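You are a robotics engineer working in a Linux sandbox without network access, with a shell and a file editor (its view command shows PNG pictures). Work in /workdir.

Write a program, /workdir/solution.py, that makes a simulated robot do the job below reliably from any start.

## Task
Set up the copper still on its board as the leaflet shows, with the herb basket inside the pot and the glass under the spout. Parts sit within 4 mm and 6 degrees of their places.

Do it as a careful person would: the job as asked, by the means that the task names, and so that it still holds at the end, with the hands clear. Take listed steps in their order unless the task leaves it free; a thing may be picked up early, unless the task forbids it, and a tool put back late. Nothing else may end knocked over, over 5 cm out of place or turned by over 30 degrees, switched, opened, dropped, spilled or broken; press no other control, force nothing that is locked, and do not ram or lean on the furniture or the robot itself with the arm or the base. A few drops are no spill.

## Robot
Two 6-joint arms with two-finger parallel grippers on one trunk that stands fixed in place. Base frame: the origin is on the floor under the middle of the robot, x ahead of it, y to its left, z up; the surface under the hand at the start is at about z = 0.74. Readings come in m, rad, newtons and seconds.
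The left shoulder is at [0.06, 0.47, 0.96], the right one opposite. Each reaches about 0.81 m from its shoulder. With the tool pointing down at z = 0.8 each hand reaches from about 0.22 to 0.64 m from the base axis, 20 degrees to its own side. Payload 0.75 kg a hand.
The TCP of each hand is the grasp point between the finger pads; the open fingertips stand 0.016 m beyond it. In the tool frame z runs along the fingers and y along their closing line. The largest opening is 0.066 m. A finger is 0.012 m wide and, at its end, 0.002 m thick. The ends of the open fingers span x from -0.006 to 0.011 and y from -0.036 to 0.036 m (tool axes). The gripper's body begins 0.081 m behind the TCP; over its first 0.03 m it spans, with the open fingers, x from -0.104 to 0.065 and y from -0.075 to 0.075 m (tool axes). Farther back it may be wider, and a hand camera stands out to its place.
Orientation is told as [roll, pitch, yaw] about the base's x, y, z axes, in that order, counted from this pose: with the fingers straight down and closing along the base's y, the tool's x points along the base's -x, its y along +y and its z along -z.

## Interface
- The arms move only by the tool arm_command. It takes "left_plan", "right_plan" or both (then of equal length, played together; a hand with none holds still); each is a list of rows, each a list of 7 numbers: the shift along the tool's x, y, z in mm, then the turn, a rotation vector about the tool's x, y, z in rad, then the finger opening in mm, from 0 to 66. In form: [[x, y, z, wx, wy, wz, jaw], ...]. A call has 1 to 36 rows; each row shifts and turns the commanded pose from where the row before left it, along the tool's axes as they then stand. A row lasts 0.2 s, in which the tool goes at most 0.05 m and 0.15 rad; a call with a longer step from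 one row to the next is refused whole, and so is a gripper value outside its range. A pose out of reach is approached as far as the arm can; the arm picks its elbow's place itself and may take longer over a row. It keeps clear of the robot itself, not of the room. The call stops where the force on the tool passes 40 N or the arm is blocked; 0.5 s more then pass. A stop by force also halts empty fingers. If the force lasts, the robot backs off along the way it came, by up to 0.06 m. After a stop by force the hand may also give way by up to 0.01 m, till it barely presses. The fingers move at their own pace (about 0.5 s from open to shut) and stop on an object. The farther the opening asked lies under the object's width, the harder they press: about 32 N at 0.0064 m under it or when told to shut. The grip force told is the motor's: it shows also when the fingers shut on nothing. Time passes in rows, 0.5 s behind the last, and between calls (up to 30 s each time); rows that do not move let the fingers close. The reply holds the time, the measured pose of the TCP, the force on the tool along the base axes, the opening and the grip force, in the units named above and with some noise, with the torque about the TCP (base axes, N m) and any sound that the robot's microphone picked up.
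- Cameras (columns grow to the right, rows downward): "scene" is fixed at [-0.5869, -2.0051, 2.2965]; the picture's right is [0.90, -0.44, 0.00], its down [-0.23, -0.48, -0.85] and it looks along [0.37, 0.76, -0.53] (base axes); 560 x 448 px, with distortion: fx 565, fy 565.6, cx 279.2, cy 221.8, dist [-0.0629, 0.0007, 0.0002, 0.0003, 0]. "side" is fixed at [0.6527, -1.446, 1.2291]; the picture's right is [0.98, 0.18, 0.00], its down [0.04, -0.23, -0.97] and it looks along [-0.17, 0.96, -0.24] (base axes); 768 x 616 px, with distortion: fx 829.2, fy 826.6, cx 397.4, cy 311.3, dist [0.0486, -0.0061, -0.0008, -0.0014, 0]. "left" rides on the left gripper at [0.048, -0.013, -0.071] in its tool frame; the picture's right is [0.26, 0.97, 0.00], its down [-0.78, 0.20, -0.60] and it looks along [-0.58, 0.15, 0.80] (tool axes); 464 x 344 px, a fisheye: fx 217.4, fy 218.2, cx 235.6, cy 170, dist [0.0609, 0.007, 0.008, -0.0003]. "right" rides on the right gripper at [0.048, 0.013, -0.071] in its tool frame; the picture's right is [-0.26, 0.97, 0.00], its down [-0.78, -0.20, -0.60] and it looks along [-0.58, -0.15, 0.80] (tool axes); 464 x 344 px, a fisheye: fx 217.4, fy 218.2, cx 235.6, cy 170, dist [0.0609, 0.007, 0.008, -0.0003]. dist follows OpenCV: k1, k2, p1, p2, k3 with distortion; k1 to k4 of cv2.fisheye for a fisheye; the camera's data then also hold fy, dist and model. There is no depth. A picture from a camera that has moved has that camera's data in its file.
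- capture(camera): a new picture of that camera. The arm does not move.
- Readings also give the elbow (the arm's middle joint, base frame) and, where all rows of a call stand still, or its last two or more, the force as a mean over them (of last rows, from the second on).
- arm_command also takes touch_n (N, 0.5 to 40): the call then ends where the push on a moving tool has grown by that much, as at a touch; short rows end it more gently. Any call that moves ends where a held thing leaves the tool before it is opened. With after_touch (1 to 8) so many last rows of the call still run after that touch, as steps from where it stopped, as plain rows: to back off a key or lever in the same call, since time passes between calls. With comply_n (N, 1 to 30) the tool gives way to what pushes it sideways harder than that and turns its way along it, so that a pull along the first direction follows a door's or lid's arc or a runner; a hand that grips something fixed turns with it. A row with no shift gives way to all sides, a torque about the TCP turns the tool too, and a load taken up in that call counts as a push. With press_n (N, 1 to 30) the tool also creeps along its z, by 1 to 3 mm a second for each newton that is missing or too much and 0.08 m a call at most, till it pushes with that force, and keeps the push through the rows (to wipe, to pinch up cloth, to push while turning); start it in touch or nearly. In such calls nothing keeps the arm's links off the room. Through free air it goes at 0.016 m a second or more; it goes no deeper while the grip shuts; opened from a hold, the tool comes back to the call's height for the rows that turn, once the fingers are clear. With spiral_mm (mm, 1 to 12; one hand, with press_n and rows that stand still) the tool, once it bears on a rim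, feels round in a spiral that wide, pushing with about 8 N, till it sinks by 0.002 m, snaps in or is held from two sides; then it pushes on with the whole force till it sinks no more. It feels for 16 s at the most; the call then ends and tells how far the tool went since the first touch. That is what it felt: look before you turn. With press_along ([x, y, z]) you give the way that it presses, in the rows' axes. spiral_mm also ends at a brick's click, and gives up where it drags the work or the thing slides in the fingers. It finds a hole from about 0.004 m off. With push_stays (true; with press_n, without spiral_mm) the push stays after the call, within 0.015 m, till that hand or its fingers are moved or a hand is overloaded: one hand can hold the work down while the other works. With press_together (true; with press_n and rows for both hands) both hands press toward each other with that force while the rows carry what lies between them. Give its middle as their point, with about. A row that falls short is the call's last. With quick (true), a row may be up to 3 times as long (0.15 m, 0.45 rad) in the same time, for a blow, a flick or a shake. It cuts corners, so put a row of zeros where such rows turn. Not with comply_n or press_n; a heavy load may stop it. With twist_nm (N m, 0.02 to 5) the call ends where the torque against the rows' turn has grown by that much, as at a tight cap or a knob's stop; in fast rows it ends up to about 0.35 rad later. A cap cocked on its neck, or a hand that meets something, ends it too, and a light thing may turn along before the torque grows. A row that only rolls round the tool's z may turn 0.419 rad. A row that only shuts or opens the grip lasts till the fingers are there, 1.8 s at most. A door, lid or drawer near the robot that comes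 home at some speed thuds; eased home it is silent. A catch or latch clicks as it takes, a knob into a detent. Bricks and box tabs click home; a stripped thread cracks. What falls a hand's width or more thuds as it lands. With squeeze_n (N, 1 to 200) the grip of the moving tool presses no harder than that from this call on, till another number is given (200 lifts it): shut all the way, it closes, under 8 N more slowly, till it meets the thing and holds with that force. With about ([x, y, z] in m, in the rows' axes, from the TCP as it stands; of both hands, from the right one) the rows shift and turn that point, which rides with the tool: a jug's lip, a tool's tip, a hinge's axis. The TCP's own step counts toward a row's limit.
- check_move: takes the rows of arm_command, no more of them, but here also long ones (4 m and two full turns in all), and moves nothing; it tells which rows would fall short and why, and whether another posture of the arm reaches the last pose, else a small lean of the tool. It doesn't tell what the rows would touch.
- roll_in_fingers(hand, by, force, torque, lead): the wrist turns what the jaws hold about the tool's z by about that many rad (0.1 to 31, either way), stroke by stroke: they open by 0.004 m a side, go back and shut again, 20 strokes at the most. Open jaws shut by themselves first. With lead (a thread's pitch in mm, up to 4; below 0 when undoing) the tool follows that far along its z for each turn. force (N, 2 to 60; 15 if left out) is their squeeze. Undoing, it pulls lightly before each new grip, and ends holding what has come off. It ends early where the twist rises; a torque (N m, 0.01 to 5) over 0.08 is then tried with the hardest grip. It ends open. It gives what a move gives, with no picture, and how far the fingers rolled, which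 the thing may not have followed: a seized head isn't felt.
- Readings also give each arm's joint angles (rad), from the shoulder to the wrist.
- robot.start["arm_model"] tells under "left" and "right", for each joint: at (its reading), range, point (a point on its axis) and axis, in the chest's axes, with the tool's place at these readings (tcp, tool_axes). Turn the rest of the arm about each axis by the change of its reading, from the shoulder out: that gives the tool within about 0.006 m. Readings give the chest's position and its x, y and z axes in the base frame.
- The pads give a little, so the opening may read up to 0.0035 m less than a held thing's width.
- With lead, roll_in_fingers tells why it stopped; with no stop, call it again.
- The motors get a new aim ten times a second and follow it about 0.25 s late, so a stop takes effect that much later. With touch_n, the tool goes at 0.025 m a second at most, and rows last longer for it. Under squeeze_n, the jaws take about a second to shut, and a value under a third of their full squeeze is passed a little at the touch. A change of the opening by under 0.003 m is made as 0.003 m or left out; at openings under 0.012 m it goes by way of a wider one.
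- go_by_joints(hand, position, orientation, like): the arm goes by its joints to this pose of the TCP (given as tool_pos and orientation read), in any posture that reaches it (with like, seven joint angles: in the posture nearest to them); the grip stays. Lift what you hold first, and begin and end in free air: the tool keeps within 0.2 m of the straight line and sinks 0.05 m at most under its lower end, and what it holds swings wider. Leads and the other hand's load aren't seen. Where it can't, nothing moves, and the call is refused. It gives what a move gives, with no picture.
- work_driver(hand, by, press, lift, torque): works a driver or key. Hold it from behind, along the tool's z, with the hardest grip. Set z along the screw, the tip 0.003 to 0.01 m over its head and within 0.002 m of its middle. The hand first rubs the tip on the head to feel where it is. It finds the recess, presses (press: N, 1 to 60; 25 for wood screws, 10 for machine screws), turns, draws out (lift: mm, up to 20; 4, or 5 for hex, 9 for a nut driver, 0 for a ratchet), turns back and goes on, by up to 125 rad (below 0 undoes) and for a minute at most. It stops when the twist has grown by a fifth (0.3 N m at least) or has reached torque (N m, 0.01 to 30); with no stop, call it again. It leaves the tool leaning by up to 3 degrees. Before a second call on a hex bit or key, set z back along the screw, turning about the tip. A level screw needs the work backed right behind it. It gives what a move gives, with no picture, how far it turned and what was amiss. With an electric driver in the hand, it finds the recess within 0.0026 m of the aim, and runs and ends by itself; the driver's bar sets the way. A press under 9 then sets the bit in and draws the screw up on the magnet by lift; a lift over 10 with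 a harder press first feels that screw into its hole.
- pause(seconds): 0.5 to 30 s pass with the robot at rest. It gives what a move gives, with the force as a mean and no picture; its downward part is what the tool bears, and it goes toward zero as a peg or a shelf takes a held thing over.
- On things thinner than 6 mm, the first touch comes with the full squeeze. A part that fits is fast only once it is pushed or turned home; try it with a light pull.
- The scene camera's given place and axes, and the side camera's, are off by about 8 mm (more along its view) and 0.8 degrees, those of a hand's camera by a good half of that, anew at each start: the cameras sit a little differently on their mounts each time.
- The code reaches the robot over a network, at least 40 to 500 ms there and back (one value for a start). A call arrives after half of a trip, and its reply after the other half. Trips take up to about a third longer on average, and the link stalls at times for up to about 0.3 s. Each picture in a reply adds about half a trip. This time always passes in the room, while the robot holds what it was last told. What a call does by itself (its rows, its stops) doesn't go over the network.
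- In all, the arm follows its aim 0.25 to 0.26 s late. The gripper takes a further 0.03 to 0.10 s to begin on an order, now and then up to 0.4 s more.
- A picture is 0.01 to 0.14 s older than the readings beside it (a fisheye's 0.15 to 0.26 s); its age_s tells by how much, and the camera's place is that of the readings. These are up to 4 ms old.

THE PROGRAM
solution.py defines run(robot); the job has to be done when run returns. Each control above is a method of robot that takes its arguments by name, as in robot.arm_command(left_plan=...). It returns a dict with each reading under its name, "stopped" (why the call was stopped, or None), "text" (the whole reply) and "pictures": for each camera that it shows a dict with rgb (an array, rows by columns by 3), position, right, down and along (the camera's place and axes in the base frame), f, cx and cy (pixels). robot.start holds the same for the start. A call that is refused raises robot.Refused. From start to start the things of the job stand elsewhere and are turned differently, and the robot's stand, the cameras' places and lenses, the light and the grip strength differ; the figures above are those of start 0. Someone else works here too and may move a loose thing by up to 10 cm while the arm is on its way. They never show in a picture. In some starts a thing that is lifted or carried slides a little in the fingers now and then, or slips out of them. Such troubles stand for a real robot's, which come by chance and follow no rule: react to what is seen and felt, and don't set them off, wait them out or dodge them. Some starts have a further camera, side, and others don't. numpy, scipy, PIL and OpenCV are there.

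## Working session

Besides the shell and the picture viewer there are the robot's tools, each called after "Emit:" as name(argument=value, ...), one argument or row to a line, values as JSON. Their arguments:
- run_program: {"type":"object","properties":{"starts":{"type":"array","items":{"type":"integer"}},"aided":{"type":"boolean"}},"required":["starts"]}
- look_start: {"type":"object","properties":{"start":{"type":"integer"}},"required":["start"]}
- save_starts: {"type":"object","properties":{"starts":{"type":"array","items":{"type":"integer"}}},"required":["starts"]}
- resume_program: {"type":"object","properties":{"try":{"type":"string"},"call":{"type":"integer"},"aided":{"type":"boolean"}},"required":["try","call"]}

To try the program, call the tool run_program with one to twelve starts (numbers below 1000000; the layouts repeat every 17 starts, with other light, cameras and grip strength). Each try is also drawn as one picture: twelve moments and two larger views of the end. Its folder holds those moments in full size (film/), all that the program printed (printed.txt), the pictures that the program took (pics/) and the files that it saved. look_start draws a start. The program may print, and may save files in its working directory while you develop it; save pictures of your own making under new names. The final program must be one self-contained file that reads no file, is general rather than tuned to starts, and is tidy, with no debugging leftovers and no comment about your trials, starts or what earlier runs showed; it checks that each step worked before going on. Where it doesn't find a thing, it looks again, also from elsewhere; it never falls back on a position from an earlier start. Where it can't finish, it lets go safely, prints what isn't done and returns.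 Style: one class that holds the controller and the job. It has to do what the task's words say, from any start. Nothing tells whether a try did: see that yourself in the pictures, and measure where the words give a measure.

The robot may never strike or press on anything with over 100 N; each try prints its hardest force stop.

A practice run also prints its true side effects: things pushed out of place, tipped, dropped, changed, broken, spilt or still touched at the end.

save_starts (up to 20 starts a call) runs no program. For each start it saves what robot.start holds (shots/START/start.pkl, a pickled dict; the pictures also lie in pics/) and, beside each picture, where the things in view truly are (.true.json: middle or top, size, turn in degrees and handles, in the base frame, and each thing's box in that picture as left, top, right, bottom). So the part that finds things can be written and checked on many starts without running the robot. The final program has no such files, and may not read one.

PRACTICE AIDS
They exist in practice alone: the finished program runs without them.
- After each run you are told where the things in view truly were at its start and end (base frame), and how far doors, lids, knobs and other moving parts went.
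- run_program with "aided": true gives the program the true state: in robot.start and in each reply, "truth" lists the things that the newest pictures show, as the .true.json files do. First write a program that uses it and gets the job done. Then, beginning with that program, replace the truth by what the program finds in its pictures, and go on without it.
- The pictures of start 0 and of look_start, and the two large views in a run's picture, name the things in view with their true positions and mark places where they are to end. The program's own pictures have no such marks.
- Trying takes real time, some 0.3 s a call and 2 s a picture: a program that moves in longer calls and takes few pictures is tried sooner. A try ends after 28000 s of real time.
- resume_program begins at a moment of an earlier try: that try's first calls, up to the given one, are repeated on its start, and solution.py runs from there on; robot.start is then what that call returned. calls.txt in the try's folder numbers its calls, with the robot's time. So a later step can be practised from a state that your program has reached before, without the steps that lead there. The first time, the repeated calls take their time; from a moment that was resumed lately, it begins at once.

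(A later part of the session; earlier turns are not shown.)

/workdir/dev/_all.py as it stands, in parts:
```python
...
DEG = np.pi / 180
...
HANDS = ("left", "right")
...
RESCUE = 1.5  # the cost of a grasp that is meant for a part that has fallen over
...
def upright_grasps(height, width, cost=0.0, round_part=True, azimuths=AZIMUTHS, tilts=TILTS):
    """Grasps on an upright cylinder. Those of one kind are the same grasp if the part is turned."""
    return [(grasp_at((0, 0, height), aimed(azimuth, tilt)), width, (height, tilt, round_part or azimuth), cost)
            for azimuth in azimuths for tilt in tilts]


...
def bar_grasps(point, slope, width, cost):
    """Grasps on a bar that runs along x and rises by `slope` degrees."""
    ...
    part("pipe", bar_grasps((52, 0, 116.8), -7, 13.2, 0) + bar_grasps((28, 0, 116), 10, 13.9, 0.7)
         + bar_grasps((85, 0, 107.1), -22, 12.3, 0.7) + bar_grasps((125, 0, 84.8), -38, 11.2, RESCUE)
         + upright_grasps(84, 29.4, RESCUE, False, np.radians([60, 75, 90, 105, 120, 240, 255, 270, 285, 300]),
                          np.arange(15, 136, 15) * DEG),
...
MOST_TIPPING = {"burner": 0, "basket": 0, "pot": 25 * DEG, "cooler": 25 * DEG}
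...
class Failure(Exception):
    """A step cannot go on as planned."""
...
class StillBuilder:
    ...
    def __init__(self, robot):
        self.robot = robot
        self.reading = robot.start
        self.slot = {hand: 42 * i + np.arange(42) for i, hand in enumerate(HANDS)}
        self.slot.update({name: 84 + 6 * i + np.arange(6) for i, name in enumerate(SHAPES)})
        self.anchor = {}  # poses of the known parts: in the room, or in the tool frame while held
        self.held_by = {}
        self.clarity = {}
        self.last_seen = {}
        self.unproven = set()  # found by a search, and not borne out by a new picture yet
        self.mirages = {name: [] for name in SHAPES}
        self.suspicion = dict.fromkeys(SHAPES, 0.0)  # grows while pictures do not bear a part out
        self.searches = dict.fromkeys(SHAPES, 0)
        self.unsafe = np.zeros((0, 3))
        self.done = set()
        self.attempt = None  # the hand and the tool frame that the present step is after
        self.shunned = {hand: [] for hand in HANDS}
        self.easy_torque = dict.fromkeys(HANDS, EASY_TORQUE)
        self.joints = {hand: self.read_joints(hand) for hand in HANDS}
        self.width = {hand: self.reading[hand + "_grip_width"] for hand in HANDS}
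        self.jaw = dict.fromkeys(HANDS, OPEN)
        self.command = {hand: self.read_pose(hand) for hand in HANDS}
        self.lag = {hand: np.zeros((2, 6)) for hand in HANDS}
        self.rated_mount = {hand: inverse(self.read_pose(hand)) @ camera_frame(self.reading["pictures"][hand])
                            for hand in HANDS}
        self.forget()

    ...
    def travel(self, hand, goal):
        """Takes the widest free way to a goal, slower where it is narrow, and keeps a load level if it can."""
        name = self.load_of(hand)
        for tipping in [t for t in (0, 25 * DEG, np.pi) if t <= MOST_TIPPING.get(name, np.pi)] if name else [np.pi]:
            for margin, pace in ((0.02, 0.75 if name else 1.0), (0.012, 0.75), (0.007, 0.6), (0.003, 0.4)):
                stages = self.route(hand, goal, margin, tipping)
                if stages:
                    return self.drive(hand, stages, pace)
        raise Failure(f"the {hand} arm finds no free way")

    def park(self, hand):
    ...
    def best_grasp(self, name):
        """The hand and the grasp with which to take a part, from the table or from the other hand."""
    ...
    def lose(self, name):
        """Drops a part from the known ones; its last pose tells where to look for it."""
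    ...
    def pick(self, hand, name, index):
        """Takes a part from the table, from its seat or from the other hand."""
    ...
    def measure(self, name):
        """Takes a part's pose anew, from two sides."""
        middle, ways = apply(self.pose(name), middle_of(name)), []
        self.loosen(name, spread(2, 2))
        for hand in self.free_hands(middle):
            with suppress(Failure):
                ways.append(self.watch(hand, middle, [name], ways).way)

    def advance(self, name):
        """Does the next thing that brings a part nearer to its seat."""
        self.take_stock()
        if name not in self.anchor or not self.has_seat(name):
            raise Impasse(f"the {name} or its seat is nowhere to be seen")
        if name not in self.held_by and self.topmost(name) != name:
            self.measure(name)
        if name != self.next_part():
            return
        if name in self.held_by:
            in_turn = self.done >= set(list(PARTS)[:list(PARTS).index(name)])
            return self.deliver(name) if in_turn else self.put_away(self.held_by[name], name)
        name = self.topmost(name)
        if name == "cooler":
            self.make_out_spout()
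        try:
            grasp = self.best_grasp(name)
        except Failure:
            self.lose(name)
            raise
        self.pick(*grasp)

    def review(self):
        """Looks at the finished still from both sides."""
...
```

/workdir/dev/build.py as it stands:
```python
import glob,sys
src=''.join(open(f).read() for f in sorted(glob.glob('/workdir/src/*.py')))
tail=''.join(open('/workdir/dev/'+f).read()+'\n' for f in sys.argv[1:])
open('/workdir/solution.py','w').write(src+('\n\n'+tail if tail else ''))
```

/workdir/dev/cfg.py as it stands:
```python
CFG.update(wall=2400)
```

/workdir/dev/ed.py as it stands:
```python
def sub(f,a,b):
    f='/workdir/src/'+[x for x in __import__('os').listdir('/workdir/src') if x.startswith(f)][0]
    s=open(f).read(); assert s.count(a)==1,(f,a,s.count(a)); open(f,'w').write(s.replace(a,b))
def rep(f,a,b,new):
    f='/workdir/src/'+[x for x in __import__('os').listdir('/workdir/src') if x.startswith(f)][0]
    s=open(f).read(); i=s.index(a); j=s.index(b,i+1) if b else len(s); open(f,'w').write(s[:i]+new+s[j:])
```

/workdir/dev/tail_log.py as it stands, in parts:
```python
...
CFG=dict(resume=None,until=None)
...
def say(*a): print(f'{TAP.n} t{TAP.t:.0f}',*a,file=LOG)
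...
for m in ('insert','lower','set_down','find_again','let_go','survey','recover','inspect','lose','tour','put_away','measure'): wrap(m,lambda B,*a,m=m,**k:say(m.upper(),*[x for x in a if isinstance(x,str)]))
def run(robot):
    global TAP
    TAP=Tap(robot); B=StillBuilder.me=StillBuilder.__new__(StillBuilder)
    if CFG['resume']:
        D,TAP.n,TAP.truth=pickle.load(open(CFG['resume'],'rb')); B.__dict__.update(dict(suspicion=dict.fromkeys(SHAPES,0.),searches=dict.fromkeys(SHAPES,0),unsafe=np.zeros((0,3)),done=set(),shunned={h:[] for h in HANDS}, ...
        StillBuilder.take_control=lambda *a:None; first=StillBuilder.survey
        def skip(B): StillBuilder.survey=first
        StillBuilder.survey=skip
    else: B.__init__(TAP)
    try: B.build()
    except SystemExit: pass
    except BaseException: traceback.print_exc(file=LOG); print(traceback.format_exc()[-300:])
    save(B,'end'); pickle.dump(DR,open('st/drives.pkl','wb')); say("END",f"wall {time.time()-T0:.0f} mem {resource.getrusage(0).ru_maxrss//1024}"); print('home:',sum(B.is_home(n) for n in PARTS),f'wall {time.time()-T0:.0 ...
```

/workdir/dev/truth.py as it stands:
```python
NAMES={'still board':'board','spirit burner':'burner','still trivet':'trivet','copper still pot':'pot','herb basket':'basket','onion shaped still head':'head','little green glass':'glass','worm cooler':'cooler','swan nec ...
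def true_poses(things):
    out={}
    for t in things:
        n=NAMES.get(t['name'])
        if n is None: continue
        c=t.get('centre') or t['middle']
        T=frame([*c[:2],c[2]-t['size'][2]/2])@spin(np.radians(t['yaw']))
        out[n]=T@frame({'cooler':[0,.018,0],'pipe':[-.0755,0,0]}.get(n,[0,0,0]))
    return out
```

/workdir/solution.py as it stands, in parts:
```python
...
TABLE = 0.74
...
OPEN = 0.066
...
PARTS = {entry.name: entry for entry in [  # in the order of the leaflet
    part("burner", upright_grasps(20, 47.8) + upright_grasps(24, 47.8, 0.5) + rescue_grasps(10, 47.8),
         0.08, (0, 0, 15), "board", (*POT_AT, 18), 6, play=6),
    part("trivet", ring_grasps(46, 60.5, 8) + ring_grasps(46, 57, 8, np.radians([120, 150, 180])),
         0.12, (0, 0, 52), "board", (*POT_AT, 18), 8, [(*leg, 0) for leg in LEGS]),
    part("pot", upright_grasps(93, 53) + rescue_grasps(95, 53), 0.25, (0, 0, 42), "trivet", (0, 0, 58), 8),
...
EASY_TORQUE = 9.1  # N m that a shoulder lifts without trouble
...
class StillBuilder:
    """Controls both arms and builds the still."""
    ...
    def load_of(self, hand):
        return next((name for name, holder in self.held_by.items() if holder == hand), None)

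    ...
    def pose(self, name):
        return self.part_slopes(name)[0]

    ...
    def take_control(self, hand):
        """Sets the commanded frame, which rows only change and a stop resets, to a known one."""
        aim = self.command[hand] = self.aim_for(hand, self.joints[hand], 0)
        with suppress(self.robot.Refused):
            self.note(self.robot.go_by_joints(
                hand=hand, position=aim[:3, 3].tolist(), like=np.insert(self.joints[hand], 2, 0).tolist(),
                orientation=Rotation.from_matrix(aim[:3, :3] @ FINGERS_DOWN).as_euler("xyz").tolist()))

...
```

```bash
cd /workdir/dev; cat > e6.py <<'EOF'
from ed import *
sub('5','''bar_grasps((125, 0, 84.8), -38, 11.2, RESCUE)
         + upright_grasps(84, 29.4, RESCUE, False,''','''bar_grasps((125, 0, 84.8), -38, 11.2, 3 * RESCUE)
         + upright_grasps(84, 29.4, 2 * RESCUE, False,''')
sub('6e','''        try:
            grasp = self.best_grasp(name)
        except Failure:
            self.lose(name)
            raise
        self.pick(*grasp)
''','''        self.pick(*self.find_grasp(name))
''')
sub('6e','''    def advance(self, name):
''','''    def find_grasp(self, name):
        """Plans how to take a part; if there is no way, looks closer, and then searches for the part anew."""
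        with suppress(Failure):
            return self.best_grasp(name)
        self.measure(name)
        try:
            return self.best_grasp(name)
        except Failure:
            self.lose(name)
            raise

    def advance(self, name):
''')
sub('6c','''        for tipping in [t for t in (0, 25 * DEG, np.pi) if t <= MOST_TIPPING.get(name, np.pi)] if name else [np.pi]:
''','''        limit = MOST_TIPPING.get(name, np.pi) if self.dead_ends[name] < 4 else np.pi
        for tipping in [t for t in (0, 25 * DEG, np.pi) if t <= limit] if name else [np.pi]:
''')
sub('6c','''        raise Failure(f"the {hand} arm finds no free way")
''','''        self.dead_ends[name] += 1
        raise Failure(f"the {hand} arm finds no free way")
''')
sub('6a','''        self.shunned = {hand: [] for hand in HANDS}
''','''        self.shunned = {hand: [] for hand in HANDS}
        self.dead_ends = Counter()  # how often no way was found with a part in the fingers
''')
EOF
python e6.py; cd ..; cat runs/023_start41/film/../calls.txt | awk '{print $1,$2}' | awk 'NR%60==0' | tr '\n' ';'; ls runs/023_start41/film
```

```text
60 157.4;120 252.2;180 346.4;240 439.4;300 540.1;360 695.0;420 805.2;480 882.2;540 961.6;600 1041.1;660 1120.7;720 1196.7;780 1283.1;840 1358.6;900 1477.0;00_0s.png
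01_51s.png
02_100s.png
03_191s.png
04_270s.png
05_393s.png
06_539s.png
07_755s.png
08_982s.png
09_1212s.png
10_1424s.png
11_1606s.png
```

View /workdir/runs/023_start41/film.png

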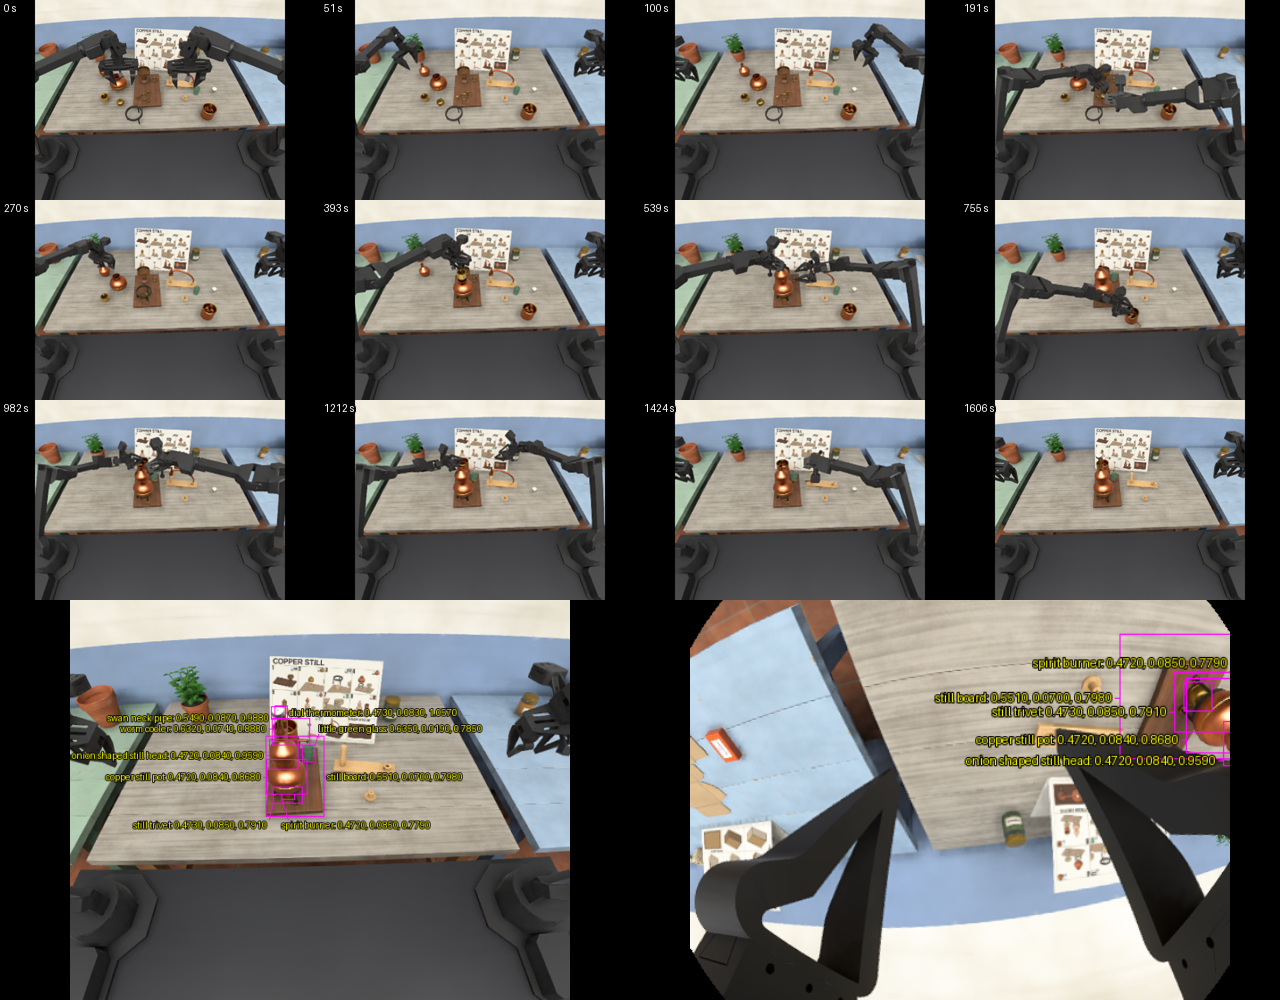

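```bash
cd /workdir; python - <<'EOF'
s=open('dev/tail_log.py').read()
s=s.replace("def run(robot):\n    global TAP\n","""DROPS={}
_send=StillBuilder.send
def send_and_drop(B,hand,aims,**o):
    n=B.load_of(hand)
    if n in DROPS and len(aims)>4:
        if DROPS[n]<=len(aims)-3:
            k=max(DROPS.pop(n),3); why=_send(B,hand,aims[:k])
            if why: return why
            say('   !! None [ TESTDROP z%.0f'%((B.pose(n)[2,3]-TABLE)*1e3),n); B.jaw[hand]=OPEN; _send(B,hand,aims[k:k+3]); B.jaw[hand]=0; _send(B,hand,[B.command[hand]]*4); B.take_control(hand)
            return 'test drop'
        DROPS[n]-=len(aims)-3
    return _send(B,hand,aims,**o)
StillBuilder.send=send_and_drop
def run(robot):
    global TAP
    if CFG.get('drops'):
        R=np.random.default_rng(int(abs(robot.start['left_tool_pos'][0]*1e4+robot.start['right_tool_pos'][1]*1e8)))
        DROPS.update({str(n):int(R.integers(5,28)) for n in R.choice(CFG.get('among',list(PARTS)),CFG['drops'],replace=False)}); print(DROPS)
""")
s=s.replace("easy_torque=dict.fromkeys(HANDS,EASY_TORQUE)))","easy_torque=dict.fromkeys(HANDS,EASY_TORQUE),dead_ends=Counter()))")
open('dev/tail_log.py','w').write(s)
EOF
echo "CFG.update(wall=3600,drops=3)" > dev/cfg.py; python dev/build.py tail_log.py; grep -n "dead_ends" solution.py | cut -c1-120
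```

```text
1060:        self.dead_ends = Counter()  # how often no way was found with a part in the fingers
1631:        limit = MOST_TIPPING.get(name, np.pi) if self.dead_ends[name] < 4 else np.pi
1637:        self.dead_ends[name] += 1
2437:        D,TAP.n,TAP.truth=pickle.load(open(CFG['resume'],'rb')); B.__dict__.update(dict(suspicion=dict.fromkeys(SHA
```

Emit:
run_program(
  starts=[58,48,49,50,51,52,53,54],
  aided=true,
)

```text
start 58: the program ran to its end; ended at 1789 s after 913 calls; force stops 0; side effects: none; picture: runs/024_start58/film.png
truly, at the start (base frame, m): still board middle [0.551, 0.07, 0.798], turned 2.0 degrees; spirit burner middle [0.44, 0.241, 0.761], turned -7.0 degrees; still trivet middle [0.32, 0.135, 0.773], turned 6.0 degrees; copper still pot middle [0.594, 0.274, 0.792], turned 83.0 degrees; herb basket middle [0.471, 0.346, 0.772], turned -176.0 degrees; onion shaped still head middle [0.732, 0.405, 0.791], turned -30.0 degrees; little green glass middle [0.508, -0.265, 0.767], turned -163.0 degrees; worm cooler middle [0.342, -0.315, 0.788], turned 35.0 degrees; swan neck pipe middle [0.598, -0.173, 0.82], turned -98.0 degrees; dial thermometer middle [0.51, -0.387, 0.761], turned -133.0 degrees; thermometer holder middle [0.465, -0.185, 0.753], turned -90.0 degrees; pipe rest middle [0.597, -0.177, 0.791], turned -98.0 degrees; short divider middle [0.4, 0.973, 0.771], turned -90.0 degrees; short divider middle [0.4, 1.01, 0.771], turned -90.0 degrees; mould peg middle [0.545, 0.973, 0.782], turned -90.0 degrees; short divider middle [0.4, 1.047, 0.771], turned -90.0 degrees
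truly, at the end (base frame, m): still board middle [0.551, 0.07, 0.798], turned 2.0 degrees; spirit burner middle [0.473, 0.085, 0.779], turned -50.0 degrees; still trivet middle [0.472, 0.085, 0.791], turned 2.0 degrees; copper still pot middle [0.472, 0.086, 0.868], turned 113.0 degrees; herb basket middle [0.472, 0.086, 0.914], turned 101.0 degrees; onion shaped still head middle [0.472, 0.086, 0.959], turned -93.0 degrees; little green glass middle [0.635, 0.018, 0.785], turned 108.0 degrees; worm cooler middle [0.633, 0.073, 0.888], turned 0.0 degrees; swan neck pipe middle [0.549, 0.088, 0.988], turned 2.0 degrees; dial thermometer middle [0.473, 0.085, 1.057], turned -158.0 degrees
{'glass': 14, 'pot': 8, 'head': 9}
Trouble with the pot: the left arm was stopped: test drop
Trouble with the head: the left arm was stopped: test drop
Trouble with the glass: the right arm was stopped: test drop
Trouble with the cooler: the cooler is not where it was
Trouble with the cooler: the cooler does not go into its seat
Trouble with the cooler: the cooler does not go into its seat
The still is set up.
home: 9 wall 2018

start 48: the program ran to its end; ended at 1058 s after 574 calls; force stops 0; side effects: none; picture: runs/024_start48/film.png
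truly, at the start (base frame, m): still board middle [0.455, -0.131, 0.798], turned -93.0 degrees; spirit burner middle [0.383, 0.084, 0.761], turned 124.0 degrees; still trivet middle [0.375, 0.239, 0.773], turned 48.0 degrees; copper still pot middle [0.568, 0.151, 0.792], turned -50.0 degrees; herb basket middle [0.564, 0.329, 0.772], turned -99.0 degrees; onion shaped still head middle [0.764, 0.216, 0.791], turned -110.0 degrees; little green glass middle [0.64, -0.111, 0.767], turned -137.0 degrees; worm cooler middle [0.517, -0.44, 0.788], turned -88.0 degrees; swan neck pipe middle [0.63, -0.401, 0.82], turned -90.0 degrees; dial thermometer middle [0.699, -0.439, 0.761], turned 93.0 degrees; thermometer holder middle [0.515, -0.335, 0.753], turned -90.0 degrees
truly, at the end (base frame, m): still board middle [0.455, -0.131, 0.798], turned -93.0 degrees; spirit burner middle [0.478, -0.053, 0.779], turned -79.0 degrees; still trivet middle [0.478, -0.054, 0.791], turned -94.0 degrees; copper still pot middle [0.477, -0.055, 0.868], turned -89.0 degrees; herb basket middle [0.478, -0.055, 0.914], turned 162.0 degrees; onion shaped still head middle [1.07, 0.19, 0.772], turned -124.0 degrees; little green glass middle [0.64, -0.111, 0.767], turned -137.0 degrees; worm cooler middle [0.517, -0.44, 0.788], turned -88.0 degrees; swan neck pipe middle [0.63, -0.401, 0.82], turned -90.0 degrees; dial thermometer middle [0.699, -0.439, 0.761], turned 93.0 degrees; thermometer holder middle [0.515, -0.335, 0.753], turned -90.0 degrees
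{'burner': 8, 'pipe': 26, 'head': 23}
Trouble with the burner: the right arm was stopped: test drop
Trouble with the burner: the burner does not go into its seat
Trouble with the head: the left arm was stopped: test drop
Giving up: the head or its seat is nowhere to be seen
Not in place: head, glass, cooler, pipe, thermometer
home: 4 wall 1106

start 49: the program ran to its end; ended at 1742 s after 703 calls; force stops 0; side effects: none; picture: runs/024_start49/film.png
truly, at the start (base frame, m): still board middle [0.444, -0.044, 0.798], turned -92.0 degrees; spirit burner middle [0.3, 0.045, 0.761], turned 149.0 degrees; still trivet middle [0.338, 0.31, 0.773], turned 124.0 degrees; copper still pot middle [0.501, 0.233, 0.792], turned -74.0 degrees; herb basket middle [0.504, 0.419, 0.772], turned 70.0 degrees; onion shaped still head middle [0.632, -0.028, 0.791], turned 172.0 degrees; little green glass middle [0.295, -0.236, 0.767], turned -4.0 degrees; worm cooler middle [0.37, -0.447, 0.788], turned 27.0 degrees; swan neck pipe middle [0.673, -0.265, 0.82], turned -86.0 degrees; dial thermometer middle [0.62, -0.113, 0.761], turned 13.0 degrees; thermometer holder middle [0.465, -0.285, 0.753], turned -90.0 degrees; pipe rest middle [0.674, -0.27, 0.791], turned -86.0 degrees
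truly, at the end (base frame, m): still board middle [0.444, -0.044, 0.798], turned -92.0 degrees; spirit burner middle [0.465, 0.034, 0.779], turned -154.0 degrees; still trivet middle [0.464, 0.033, 0.791], turned 28.0 degrees; copper still pot middle [0.463, 0.032, 0.868], turned -92.0 degrees; herb basket middle [0.463, 0.031, 0.914], turned 128.0 degrees; onion shaped still head middle [0.729, 0.03, 0.772], turned 113.0 degrees; little green glass middle [0.295, -0.236, 0.767], turned -4.0 degrees; worm cooler middle [0.37, -0.447, 0.788], turned 27.0 degrees; swan neck pipe middle [0.673, -0.265, 0.82], turned -86.0 degrees; dial thermometer middle [0.62, -0.113, 0.761], turned 13.0 degrees; thermometer holder middle [0.465, -0.285, 0.753], turned -90.0 degrees
{'head': 21, 'glass': 17, 'pipe': 14}
Trouble with the head: the right arm was stopped: test drop
Trouble with the head: no hand can bring the head to its place
Trouble with the head: no hand can bring the head to its place
Trouble with the head: no hand can bring the head to its place
Trouble with the head: no hand can bring the head to its place
Trouble with the head: no hand can bring the head to its place
Trouble with the head: no hand can bring the head to its place
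Trouble with the head: no hand can bring the head to its place
Trouble with the head: no hand can bring the head to its place
Trouble with the head: no hand can bring the head to its place
Trouble with the head: no hand can bring the head to its place
Trouble with the head: no hand can bring the head to its place
Trouble with the head: no hand can bring the head to its place
Trouble with the head: no hand can bring the head to its place
Trouble with the head: no hand can bring the head to its place
Trouble with the head: no hand can bring the head to its place
Trouble with the head: no hand can bring the head to its place
Trouble with the head: no hand can bring the head to its place
Trouble with the head: no hand can bring the head to its place
Trouble with the head: no hand can bring the head to its place
Trouble with the head: no hand can bring the head to its place
Trouble with the head: no hand can bring the head to its place
Trouble with the head: no hand can bring the head to its place
Giving up: the head cannot be brought to its place
Not in place: head, glass, cooler, pipe, thermometer
home: 4 wall 1604

start 50: the program ran to its end; ended at 1453 s after 766 calls; force stops 0; side effects: none; picture: runs/024_start50/film.png
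truly, at the start (base frame, m): still board middle [0.477, -0.045, 0.798], turned -92.0 degrees; spirit burner middle [0.623, 0.108, 0.761], turned -122.0 degrees; still trivet middle [0.411, 0.397, 0.773], turned -60.0 degrees; copper still pot middle [0.476, 0.195, 0.792], turned -85.0 degrees; herb basket middle [0.32, 0.091, 0.772], turned 75.0 degrees; onion shaped still head middle [0.586, 0.354, 0.791], turned -171.0 degrees; little green glass middle [0.365, -0.316, 0.767], turned -85.0 degrees; worm cooler middle [0.404, -0.452, 0.788], turned -18.0 degrees; swan neck pipe middle [0.594, -0.377, 0.82], turned -101.0 degrees; dial thermometer middle [0.292, -0.27, 0.761], turned 137.0 degrees; thermometer holder middle [0.465, -0.285, 0.753], turned -90.0 degrees; pipe rest middle [0.594, -0.382, 0.791], turned -101.0 degrees
truly, at the end (base frame, m): still board middle [0.477, -0.045, 0.798], turned -92.0 degrees; spirit burner middle [0.497, 0.033, 0.779], turned -138.0 degrees; still trivet middle [0.498, 0.032, 0.791], turned 148.0 degrees; copper still pot middle [0.499, 0.032, 0.868], turned -69.0 degrees; herb basket middle [0.5, 0.032, 0.914], turned 170.0 degrees; onion shaped still head middle [0.499, 0.033, 0.959], turned -39.0 degrees; little green glass middle [0.419, -0.125, 0.785], turned -78.0 degrees; worm cooler middle [0.475, -0.125, 0.888], turned -95.0 degrees; swan neck pipe middle [0.496, -0.044, 0.988], turned -93.0 degrees; dial thermometer middle [0.499, 0.032, 1.057], turned -145.0 degrees; thermometer holder middle [0.465, -0.285, 0.753], turned -90.0 degrees
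{'glass': 20, 'head': 9, 'thermometer': 12}
Trouble with the head: the left arm was stopped: test drop
Trouble with the glass: the right arm was stopped: test drop
Trouble with the thermometer: the right arm was stopped: test drop
The still is set up.
home: 9 wall 1516

start 51: the program ran to its end; ended at 1387 s after 724 calls; force stops 0; side effects: none; picture: runs/024_start51/film.png
truly, at the start (base frame, m): still board middle [0.473, -0.024, 0.798], turned -165.0 degrees; spirit burner middle [0.437, 0.195, 0.761], turned -146.0 degrees; still trivet middle [0.335, 0.319, 0.773], turned -83.0 degrees; copper still pot middle [0.519, 0.336, 0.792], turned -175.0 degrees; herb basket middle [0.747, 0.358, 0.772], turned -114.0 degrees; onion shaped still head middle [0.662, 0.184, 0.791], turned -108.0 degrees; little green glass middle [0.349, -0.208, 0.767], turned -179.0 degrees; worm cooler middle [0.421, -0.415, 0.788], turned -83.0 degrees; swan neck pipe middle [0.545, -0.333, 0.82], turned -86.0 degrees; dial thermometer middle [0.636, -0.302, 0.761], turned 118.0 degrees; thermometer holder middle [0.465, -0.285, 0.753], turned -90.0 degrees; pipe rest middle [0.546, -0.338, 0.791], turned -86.0 degrees
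truly, at the end (base frame, m): still board middle [0.473, -0.024, 0.798], turned -165.0 degrees; spirit burner middle [0.552, -0.02, 0.779], turned 109.0 degrees; still trivet middle [0.553, -0.021, 0.791], turned -45.0 degrees; copper still pot middle [0.553, -0.022, 0.868], turned -135.0 degrees; herb basket middle [0.553, -0.023, 0.914], turned -107.0 degrees; onion shaped still head middle [0.554, -0.022, 0.959], turned -87.0 degrees; little green glass middle [0.379, 0.008, 0.785], turned -119.0 degrees; worm cooler middle [0.394, -0.045, 0.888], turned -164.0 degrees; swan neck pipe middle [0.481, -0.041, 0.988], turned -166.0 degrees; dial thermometer middle [0.555, -0.023, 1.057], turned -177.0 degrees; thermometer holder middle [0.465, -0.285, 0.753], turned -90.0 degrees; pipe rest middle [0.546, -0.338, 0.791], turned -86.0 degrees
{'thermometer': 5, 'burner': 10, 'trivet': 6}
Trouble with the burner: the left arm was stopped: test drop
Trouble with the burner: the left arm was stopped: stopped in row 5 (left hand): the held thing left the tool; the commanded pose is now the measured one
Trouble with the trivet: the left arm was stopped: test drop
Trouble with the thermometer: the right arm was stopped: test drop
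The still is set up.
home: 9 wall 1455

start 52: the program ran to its end; ended at 1860 s after 534 calls; force stops 0; side effects: none; picture: runs/024_start52/film.png
truly, at the start (base frame, m): still board middle [0.455, -0.055, 0.798], turned 29.0 degrees; spirit burner middle [0.342, 0.153, 0.761], turned 18.0 degrees; still trivet middle [0.346, 0.271, 0.773], turned 90.0 degrees; copper still pot middle [0.504, 0.234, 0.792], turned 118.0 degrees; herb basket middle [0.556, 0.416, 0.772], turned 111.0 degrees; onion shaped still head middle [0.671, 0.261, 0.791], turned -100.0 degrees; little green glass middle [0.362, -0.316, 0.767], turned -22.0 degrees; worm cooler middle [0.384, -0.43, 0.788], turned -99.0 degrees; swan neck pipe middle [0.605, -0.342, 0.82], turned -70.0 degrees; dial thermometer middle [0.496, -0.432, 0.761], turned -24.0 degrees; thermometer holder middle [0.465, -0.285, 0.753], turned -90.0 degrees
truly, at the end (base frame, m): still board middle [0.455, -0.055, 0.798], turned 29.0 degrees; spirit burner middle [0.378, -0.078, 0.779], turned 5.0 degrees; still trivet middle [0.365, 0.144, 0.777], turned 88.0 degrees; copper still pot middle [0.504, 0.234, 0.792], turned 118.0 degrees; herb basket middle [0.556, 0.416, 0.772], turned 111.0 degrees; onion shaped still head middle [0.671, 0.261, 0.791], turned -100.0 degrees; little green glass middle [0.362, -0.316, 0.767], turned -22.0 degrees; worm cooler middle [0.384, -0.43, 0.788], turned -99.0 degrees; swan neck pipe middle [0.605, -0.342, 0.82], turned -70.0 degrees; dial thermometer middle [0.496, -0.432, 0.761], turned -24.0 degrees; thermometer holder middle [0.465, -0.285, 0.753], turned -90.0 degrees
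{'burner': 11, 'trivet': 12, 'glass': 27}
Trouble with the burner: the left arm was stopped: test drop
Trouble with the burner: the burner is not where it was
Trouble with the trivet: the left arm was stopped: test drop
Trouble with the trivet: no hand can bring the trivet to its place
Trouble with the trivet: no hand can bring the trivet to its place
Trouble with the trivet: no hand can bring the trivet to its place
Trouble with the trivet: no hand can bring the trivet to its place
Trouble with the trivet: no hand can bring the trivet to its place
Trouble with the trivet: no hand can bring the trivet to its place
Trouble with the trivet: no hand can bring the trivet to its place
Trouble with the trivet: no hand can bring the trivet to its place
Trouble with the trivet: no hand can bring the trivet to its place
Trouble with the trivet: no hand can bring the trivet to its place
Trouble with the trivet: no hand can bring the trivet to its place
Trouble with the trivet: no hand can bring the trivet to its place
Trouble with the trivet: no hand can bring the trivet to its place
Trouble with the trivet: no hand can bring the trivet to its place
Trouble with the trivet: no hand can bring the trivet to its place
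Trouble with the trivet: no hand can bring the trivet to its place
Trouble with the trivet: no hand can bring the trivet to its place
Trouble with the trivet: no hand can bring the trivet to its place
Trouble with the trivet: no hand can bring the trivet to its place
Trouble with the trivet: no hand can bring the trivet to its place
Trouble with the trivet: no hand can bring the trivet to its place
Trouble with the trivet: no hand can bring the trivet to its place
Giving up: the trivet cannot be brought to its place
Not in place: trivet, pot, basket, head, glass, cooler, pipe, thermometer
home: 1 wall 1568

start 53: the program ran to its end; ended at 1665 s after 851 calls; force stops 0; side effects: none; picture: runs/024_start53/film.png
truly, at the start (base frame, m): still board middle [0.587, 0.083, 0.798], turned -94.0 degrees; spirit burner middle [0.301, 0.013, 0.761], turned -67.0 degrees; still trivet middle [0.405, 0.436, 0.773], turned 15.0 degrees; copper still pot middle [0.381, 0.198, 0.792], turned 163.0 degrees; herb basket middle [0.555, 0.35, 0.772], turned 126.0 degrees; onion shaped still head middle [0.574, 0.553, 0.791], turned -177.0 degrees; little green glass middle [0.535, -0.396, 0.767], turned -41.0 degrees; worm cooler middle [0.373, -0.269, 0.788], turned -7.0 degrees; swan neck pipe middle [0.59, -0.218, 0.82], turned -78.0 degrees; dial thermometer middle [0.413, -0.122, 0.761], turned 31.0 degrees; thermometer holder middle [0.465, -0.185, 0.753], turned -90.0 degrees; pipe rest middle [0.591, -0.223, 0.791], turned -78.0 degrees
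truly, at the end (base frame, m): still board middle [0.587, 0.083, 0.798], turned -94.0 degrees; spirit burner middle [0.609, 0.16, 0.779], turned 30.0 degrees; still trivet middle [0.61, 0.159, 0.791], turned -94.0 degrees; copper still pot middle [0.61, 0.159, 0.868], turned -129.0 degrees; herb basket middle [0.611, 0.159, 0.914], turned 128.0 degrees; onion shaped still head middle [0.61, 0.159, 0.959], turned -114.0 degrees; little green glass middle [0.526, 0.005, 0.785], turned -98.0 degrees; worm cooler middle [0.582, 0.001, 0.888], turned -94.0 degrees; swan neck pipe middle [0.605, 0.084, 0.988], turned -94.0 degrees; dial thermometer middle [0.61, 0.16, 1.057], turned 125.0 degrees
{'cooler': 5, 'pot': 13, 'head': 11}
Trouble with the pot: the left arm was stopped: test drop
Trouble with the head: the left arm was stopped: test drop
Trouble with the cooler: the right arm was stopped: test drop
The still is set up.
home: 9 wall 1750

start 54: the program ran to its end; ended at 1379 s after 637 calls; force stops 0; side effects: none; picture: runs/024_start54/film.png
truly, at the start (base frame, m): still board middle [0.494, -0.178, 0.798], turned 177.0 degrees; spirit burner middle [0.447, 0.342, 0.761], turned 155.0 degrees; still trivet middle [0.461, 0.215, 0.773], turned -98.0 degrees; copper still pot middle [0.565, 0.023, 0.792], turned -19.0 degrees; herb basket middle [0.305, 0.223, 0.772], turned -101.0 degrees; onion shaped still head middle [0.42, 0.045, 0.791], turned 69.0 degrees; little green glass middle [0.288, 0.03, 0.767], turned 141.0 degrees; worm cooler middle [0.335, -0.469, 0.788], turned -127.0 degrees; swan neck pipe middle [0.539, -0.409, 0.82], turned -93.0 degrees; dial thermometer middle [0.466, -0.448, 0.761], turned -77.0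 degrees; thermometer holder middle [0.415, -0.335, 0.753], turned -90.0 degrees
truly, at the end (base frame, m): still board middle [0.494, -0.178, 0.798], turned 177.0 degrees; spirit burner middle [0.571, -0.2, 0.779], turned 54.0 degrees; still trivet middle [0.572, -0.199, 0.791], turned 177.0 degrees; copper still pot middle [0.572, -0.198, 0.868], turned 157.0 degrees; herb basket middle [0.573, -0.198, 0.914], turned 135.0 degrees; onion shaped still head middle [0.572, -0.199, 0.959], turned 16.0 degrees; little green glass middle [0.416, -0.118, 0.785], turned -5.0 degrees; worm cooler middle [0.412, -0.173, 0.888], turned 177.0 degrees; swan neck pipe middle [0.495, -0.196, 0.988], turned 177.0 degrees; dial thermometer middle [0.57, -0.199, 1.057], turned -155.0 degrees; thermometer holder middle [0.415, -0.335, 0.753], turned -90.0 degrees; pipe rest middle [0.539, -0.413, 0.791], turned -93.0 degrees
{'glass': 21, 'trivet': 20, 'basket': 23}
Trouble with the trivet: the left arm was stopped: test drop
Trouble with the basket: the right arm was stopped: test drop
Trouble with the glass: the right arm was stopped: test drop
The still is set up.
home: 9 wall 1494
```

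```bash
cd /workdir; grep -h TESTDROP runs/024*/log.txt | awk '{print $7,$8}' | tr '\n' ';'; echo; python dev/sum.py 024 7 | grep -E "^##|TEST|FIND|low[2-9]" | cut -c1-250
```

```text
z51 burner;z239 head;z226 head;z105 head;z52 glass;z175 thermometer;z135 burner;z23 trivet;z57 thermometer;z31 burner;z46 trivet;z67 pot;z108 head;z57 cooler;z34 trivet;z96 basket;z48 glass;z59 pot;z67 head;z174 glass;
## 024_start48
  46 burn 338s low4 slide16 sup36/79 (-0.5 0.1 -0.2) 46:r30; 58:!TESTDROP z51 burner; 61:right arm was stopped: test drop; 66:FIND; 72:l21; 87:r32; 182:burner does not go into its seat
  436 head 343s low0 slide0 sup76/80  436:l83; 453:!TESTDROP z239 head; 454:!heard: thud']; 456:left arm was stopped: test drop; 460:FIND; 516:FIND
## 024_start49
  115 triv 123s low2 slide0 sup77/82 (-0.3 -0.7 -0.6) yaw 0.2 115:l15
  199 pot 116s low2 slide0 sup62/75 (-0.6 0.2 -0.2) 199:l23; 230:MOVED trivet (1.0 -1.0 1.0); 233:MOVED trivet (-1.0 1.0 -1.0)
  325 head 1226s low0 slide0 sup76/85  325:r60; 341:!TESTDROP z226 head; 342:!heard: thud']; 344:right arm was stopped: test drop; 348:FIND; 359:no hand can bring head to its plac; 365:FIND
## 024_start50
  144 pot 116s low1 slide0 sup74/80 (1.0 0.1 0.5) 149:FIND; 156:l37
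  253 head 136s low1 slide0 sup70/82 (-0.8 1.1 -0.3) 253:l37; 266:!TESTDROP z105 head; 267:!heard: thud']; 269:left arm was stopped: test drop; 273:FIND; 280:l27; 316:MOVED pot (1.0 -2.0 0.0)
  322 glas 148s low1 slide1 sup74/90 (-0.5 -0.4 -0.3) 322:r15; 336:!TESTDROP z52 glass; 339:right arm was stopped: test drop; 344:FIND; 351:r15
  442 pipe 138s low2 slide2 sup79/92 (0.1 0.2 -0.5) yaw -0.3 442:r82; 458:MOVED rest (-1.0 -2.0 0.0)
  531 ther 390s low4 slide1 sup80/90 (-0.0 -0.4 0.6) 531:r60; 548:!TESTDROP z175 thermometer; 549:!heard: thud']; 551:right arm was stopped: test drop; 555:FIND; 561:r27; 606:l64
## 024_start51
  46 burn 247s low1 slide1 sup53/74 (-0.7 -0.3 0.0) 46:l60; 59:!TESTDROP z135 burner; 60:!heard: thud']; 62:left arm was stopped: test drop; 66:FIND; 73:l45; 84:!the held thing left the tool; the co
  165 triv 207s low3 slide1 sup75/82 (0.2 -0.6 -0.4) yaw -0.1 165:l45; 182:!TESTDROP z23 trivet; 185:left arm was stopped: test drop; 190:FIND; 197:l45
  515 pipe 193s low2 slide1 sup70/84 (-0.1 0.5 -0.4) yaw 0.1 515:r45
  641 ther 127s low1 slide0 sup54/86 (0.2 0.1 0.5) 641:r52; 654:!TESTDROP z57 thermometer; 657:right arm was stopped: test drop; 662:FIND; 668:r26
## 024_start52
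  46 burn 220s low1 slide0 sup6/85 (0.2 0.2 -0.6) 46:l30; 59:!TESTDROP z31 burner; 62:left arm was stopped: test drop; 67:FIND; 73:r30; 81:burner is not where it was; 86:FIND
  132 triv 1540s low0 slide0 sup81/83  132:l30; 150:!TESTDROP z46 trivet; 153:left arm was stopped: test drop; 158:FIND; 169:no hand can bring trivet to its pl; 174:FIND; 186:no hand can bring trivet to its pl
## 024_start53
  142 pot 193s low1 slide0 sup71/82 (0.8 -0.8 0.5) 142:l38; 158:!TESTDROP z67 pot; 161:left arm was stopped: test drop; 165:FIND; 172:l68
  302 head 157s low1 slide0 sup75/84 (-1.2 0.3 -0.3) 302:l53; 321:!TESTDROP z108 head; 322:!heard: thud']; 324:left arm was stopped: test drop; 328:FIND; 334:l53
  442 cool 229s low1 slide1 sup56/83 (-0.7 -1.6 -0.0) yaw -0.4 448:r83; 465:!TESTDROP z57 cooler; 468:right arm was stopped: test drop; 472:FIND; 479:r82
  630 ther 342s low4 slide1 sup33/82 (-0.6 -0.2 0.9) 630:l60; 675:l54; 726:l58; 782:l57
## 024_start54
  104 triv 156s low1 slide0 sup73/80 (0.2 0.7 -0.2) yaw -0.2 104:l0; 116:SET_; 117:!TESTDROP z34 trivet; 120:left arm was stopped: test drop; 125:FIND; 132:r37
  243 bask 328s low3 slide1 sup55/76 (1.8 0.8 -0.7) 243:l7; 255:SET_; 266:r30; 280:!TESTDROP z96 basket; 281:!heard: thud']; 283:right arm was stopped: test drop; 287:FIND
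  434 glas 143s low1 slide1 sup51/80 (0.2 -0.1 0.0) 434:r15; 448:!TESTDROP z48 glass; 451:right arm was stopped: test drop; 456:FIND; 462:r15
## 024_start58
  117 pot 124s low1 slide0 sup56/71 (-0.6 1.2 -0.0) 117:l22; 131:!TESTDROP z59 pot; 134:left arm was stopped: test drop; 138:FIND; 144:l29
  233 head 135s low1 slide1 sup68/77 (-0.5 0.1 0.2) 233:l53; 249:!TESTDROP z67 head; 252:left arm was stopped: test drop; 256:FIND; 262:l45
  307 glas 307s low1 slide33 sup49/80 (1.3 0.5 -0.4) 307:r68; 321:!TESTDROP z174 glass; 322:!heard: thud']; 324:right arm was stopped: test drop; 328:FIND; 335:r4; 348:l23
  413 cool 516s low8 slide0 sup12/83 (0.4 1.1 -0.0) yaw 3.0 413:r7; 419:MOVED cooler (-17.0 58.0 0.0); 420:cooler is not where it was; 424:FIND; 431:r0; 442:SET_; 454:l75
  767 ther 217s low3 slide1 sup20/83 (0.1 -0.5 0.4) 767:r68; 811:l53; 857:l48
```

```bash
cd /workdir; export OMP_NUM_THREADS=1 OPENBLAS_NUM_THREADS=1; cat dev/v.py dev/lg.sh; dev/lg.sh runs/024_start52 150 175 tri; dev/lg.sh runs/024_start49 344 362 hea; ls runs/024_start52/st | tr '\n' ' '
```

```text
from lib import *
# python v.py RUN call[:crop] ...   overlays of the filter's poses
def load(run,c):
    d=pickle.load(open(f'/workdir/runs/{run}/v/{c}.pkl','rb')); L=d['lens']; L['rgb']=cv2.imdecode(L['rgb'],1)
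    v=make_view(L); v.camera=d['camera']; v.d=d; return v
def draw(v,s=2,names=None,dots=True,label=''):
    d=v.d; back=inverse(v.camera); items=[]
    if dots:
      for n,P in d['poses'].items():
        if names and n not in names: continue
        others=[(SHAPES[m],back@Q,.0003) for m,Q in d['poses'].items() if m!=n]
        p,_=visible_edges(v,SHAPES[n],back@P,others,4.0)
        items.append((apply(back@P,p),(0,255,0) if n!=d['active'] else (255,0,255)))
    return overlay(v,items,s,label)
def crop(v,im,s,point,half):
    u=project(v.lens,apply(inverse(v.camera),np.array(point))); H,W=im.shape[:2]
    x,y=int(W-u[0]*s),int(H-u[1]*s); x=np.clip(x,half,W-half); y=np.clip(y,half,H-half)
    return im[y-half:y+half,x-half:x+half].copy()
if __name__=='__main__':
    run=sys.argv[1]; ims=[]
    for a in sys.argv[2:]:
        a=a.split(':'); v=load(run,a[0].rstrip('n')); dots=not a[0].endswith('n')
        if len(a)==1: ims.append(draw(v,1.5,dots=dots,label=a[0]))
        else:
            s=float(a[3]) if len(a)>3 else 3; P=v.d['poses'][a[1]]
            im=crop(v,draw(v,s,dots=dots),s,apply(P,UP*float(a[2])*MM),250); ims.append(cv2.putText(im,a[0],(5,20),0,.55,(0,255,255),2))
    cols=3 if ims[0].shape[1]<600 else 2
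    while len(ims)%cols and len(ims)>cols: ims.append(0*ims[0])
    cv2.imwrite('/workdir/dev/a.png',np.concatenate([np.concatenate(ims[i:i+cols],1) for i in range(0,len(ims),cols)]))
#!/bin/bash
# lg.sh RUN from to [keep-regex]
grep -v "!! None" /workdir/runs/$1/log.txt | awk -v a=$2 -v b=$3 '$1>=a && $1<=b' | python3 -c "
import sys,re
keep=sys.argv[1].split(',')
for l in sys.stdin:
    if ' look ' in l:
        h,*r=l.rstrip().split(' | '); w=h.split(); l=' '.join(w[:1]+w[3:4]+[x for x in w[4:] if not re.match(r'[a-z]{3,4}\??\d',x) or x[:3] in keep])+' '+' '.join(r)
    print(l.rstrip().replace('   ',' ')[:170])
" "$4"
burner.pkl c105.pkl c132.pkl c149.pkl c158.pkl c174.pkl c192.pkl c208.pkl c225.pkl c243.pkl c259.pkl c277.pkl c293.pkl c311.pkl c327.pkl c344.pkl c362.pkl c378.pkl c396.pkl c412.pkl c430.pkl c446.pkl c46.pkl c463.pkl c480.pkl c497.pkl c514.pkl c58.pkl c67.pkl c86.pkl drives.pkl end.pkl trivet.pkl grep: /workdir/runs/runs/024_start52/log.txt: No such file or directory
grep: /workdir/runs/runs/024_start49/log.txt: No such file or directory
```

```bash
cd /workdir; export OMP_NUM_THREADS=1 OPENBLAS_NUM_THREADS=1; dev/lg.sh 024_start52 150 175 tri; dev/lg.sh 024_start49 344 362 hea; cd dev; python v.py 024_start52 166:trivet:30:3 169:trivet:30:3 169n:trivet:30:3
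```

```text
153 t359 FAIL in drive Stopped('the left arm was stopped: test drop')
153 t359 FAIL in drive Stopped('the left arm was stopped: test drop')
153 t359 FAIL in insert Stopped('the left arm was stopped: test drop')
153 t359 FAIL in advance Stopped('the left arm was stopped: test drop')
153 t359 RECOVER
154 t360 jaw l 0 -> 0.0 F 23.4
154 t360 LOSE trivet
155 t361 jaw l 14 -> 14.0 F 0.0
158 t372 jaw r 66 -> 66.0 F 0.1
158 t372 FIND_AGAIN trivet
160 l
160 t376 watch az -69 dip 45 d 0.28
162 l
162 t382 watch az 23 dip 60 d 0.28
165 l
165 t391 watch az -127 dip 60 d 0.27
165 t391 MEASURE trivet
167 l triv84 lean 65.9 true z744 tilt 66 d(6.6 -29.0 19.1)
167 t402 watch az -108 dip 29 d 0.21
169 r triv82 lean 65.9 true z744 tilt 66 d(6.7 -28.9 19.2)
169 t410 watch az 13 dip 42 d 0.32
169 t410 LOSE trivet
169 t410 FAIL in advance Failure('no hand can bring the trivet to its place')
169 t410 RECOVER
170 t415 jaw l 66 -> 66.0 F 0.1
173 t427 jaw r 66 -> 66.0 F 0.3
174 t434 FIND_AGAIN trivet
344 t554 FAIL in drive Stopped('the right arm was stopped: test drop')
344 t554 FAIL in drive Stopped('the right arm was stopped: test drop')
344 t554 FAIL in insert Stopped('the right arm was stopped: test drop')
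344 t554 FAIL in advance Stopped('the right arm was stopped: test drop')
344 t554 RECOVER
345 t555 jaw r 0 -> 0.0 F 23.1
345 t555 LOSE head
346 t556 jaw l 41 -> 40.7 F 0.2
347 t558 jaw r 14 -> 14.0 F 0.0
348 t564 FIND_AGAIN head
350 l
350 t569 watch az -55 dip 46 d 0.27
352 l
352 t575 watch az 20 dip 46 d 0.27
355 l
355 t585 watch az -100 dip 46 d 0.26
355 t585 MEASURE head
357 l head86 lean 116.4 true z721 tilt 117 d(41.1 11.1 74.6)
357 t594 watch az -33 dip 29 d 0.21
359 r head76 lean 116.7 true z721 tilt 117 d(42.0 10.3 73.8)
359 t600 watch az 40 dip 32 d 0.26
359 t600 LOSE head
359 t600 FAIL in advance Failure('no hand can bring the head to its place')
359 t600 RECOVER
360 t604 jaw l 66 -> 65.7 F 0.0Traceback (most recent call last):
  File "/workdir/dev/v.py", line 22, in <module>
    a=a.split(':'); v=load(run,a[0].rstrip('n')); dots=not a[0].endswith('n')
                      ~~~~^^^^^^^^^^^^^^^^^^^^^^
  File "/workdir/dev/v.py", line 4, in load
    d=pickle.load(open(f'/workdir/runs/{run}/v/{c}.pkl','rb')); L=d['lens']; L['rgb']=cv2.imdecode(L['rgb'],1)
                  ~~~~^^^^^^^^^^^^^^^^^^^^^^^^^^^^^^^^^^^^^^^
FileNotFoundError: [Errno 2] No such file or directory: '/workdir/runs/024_start52/v/166.pkl'
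```

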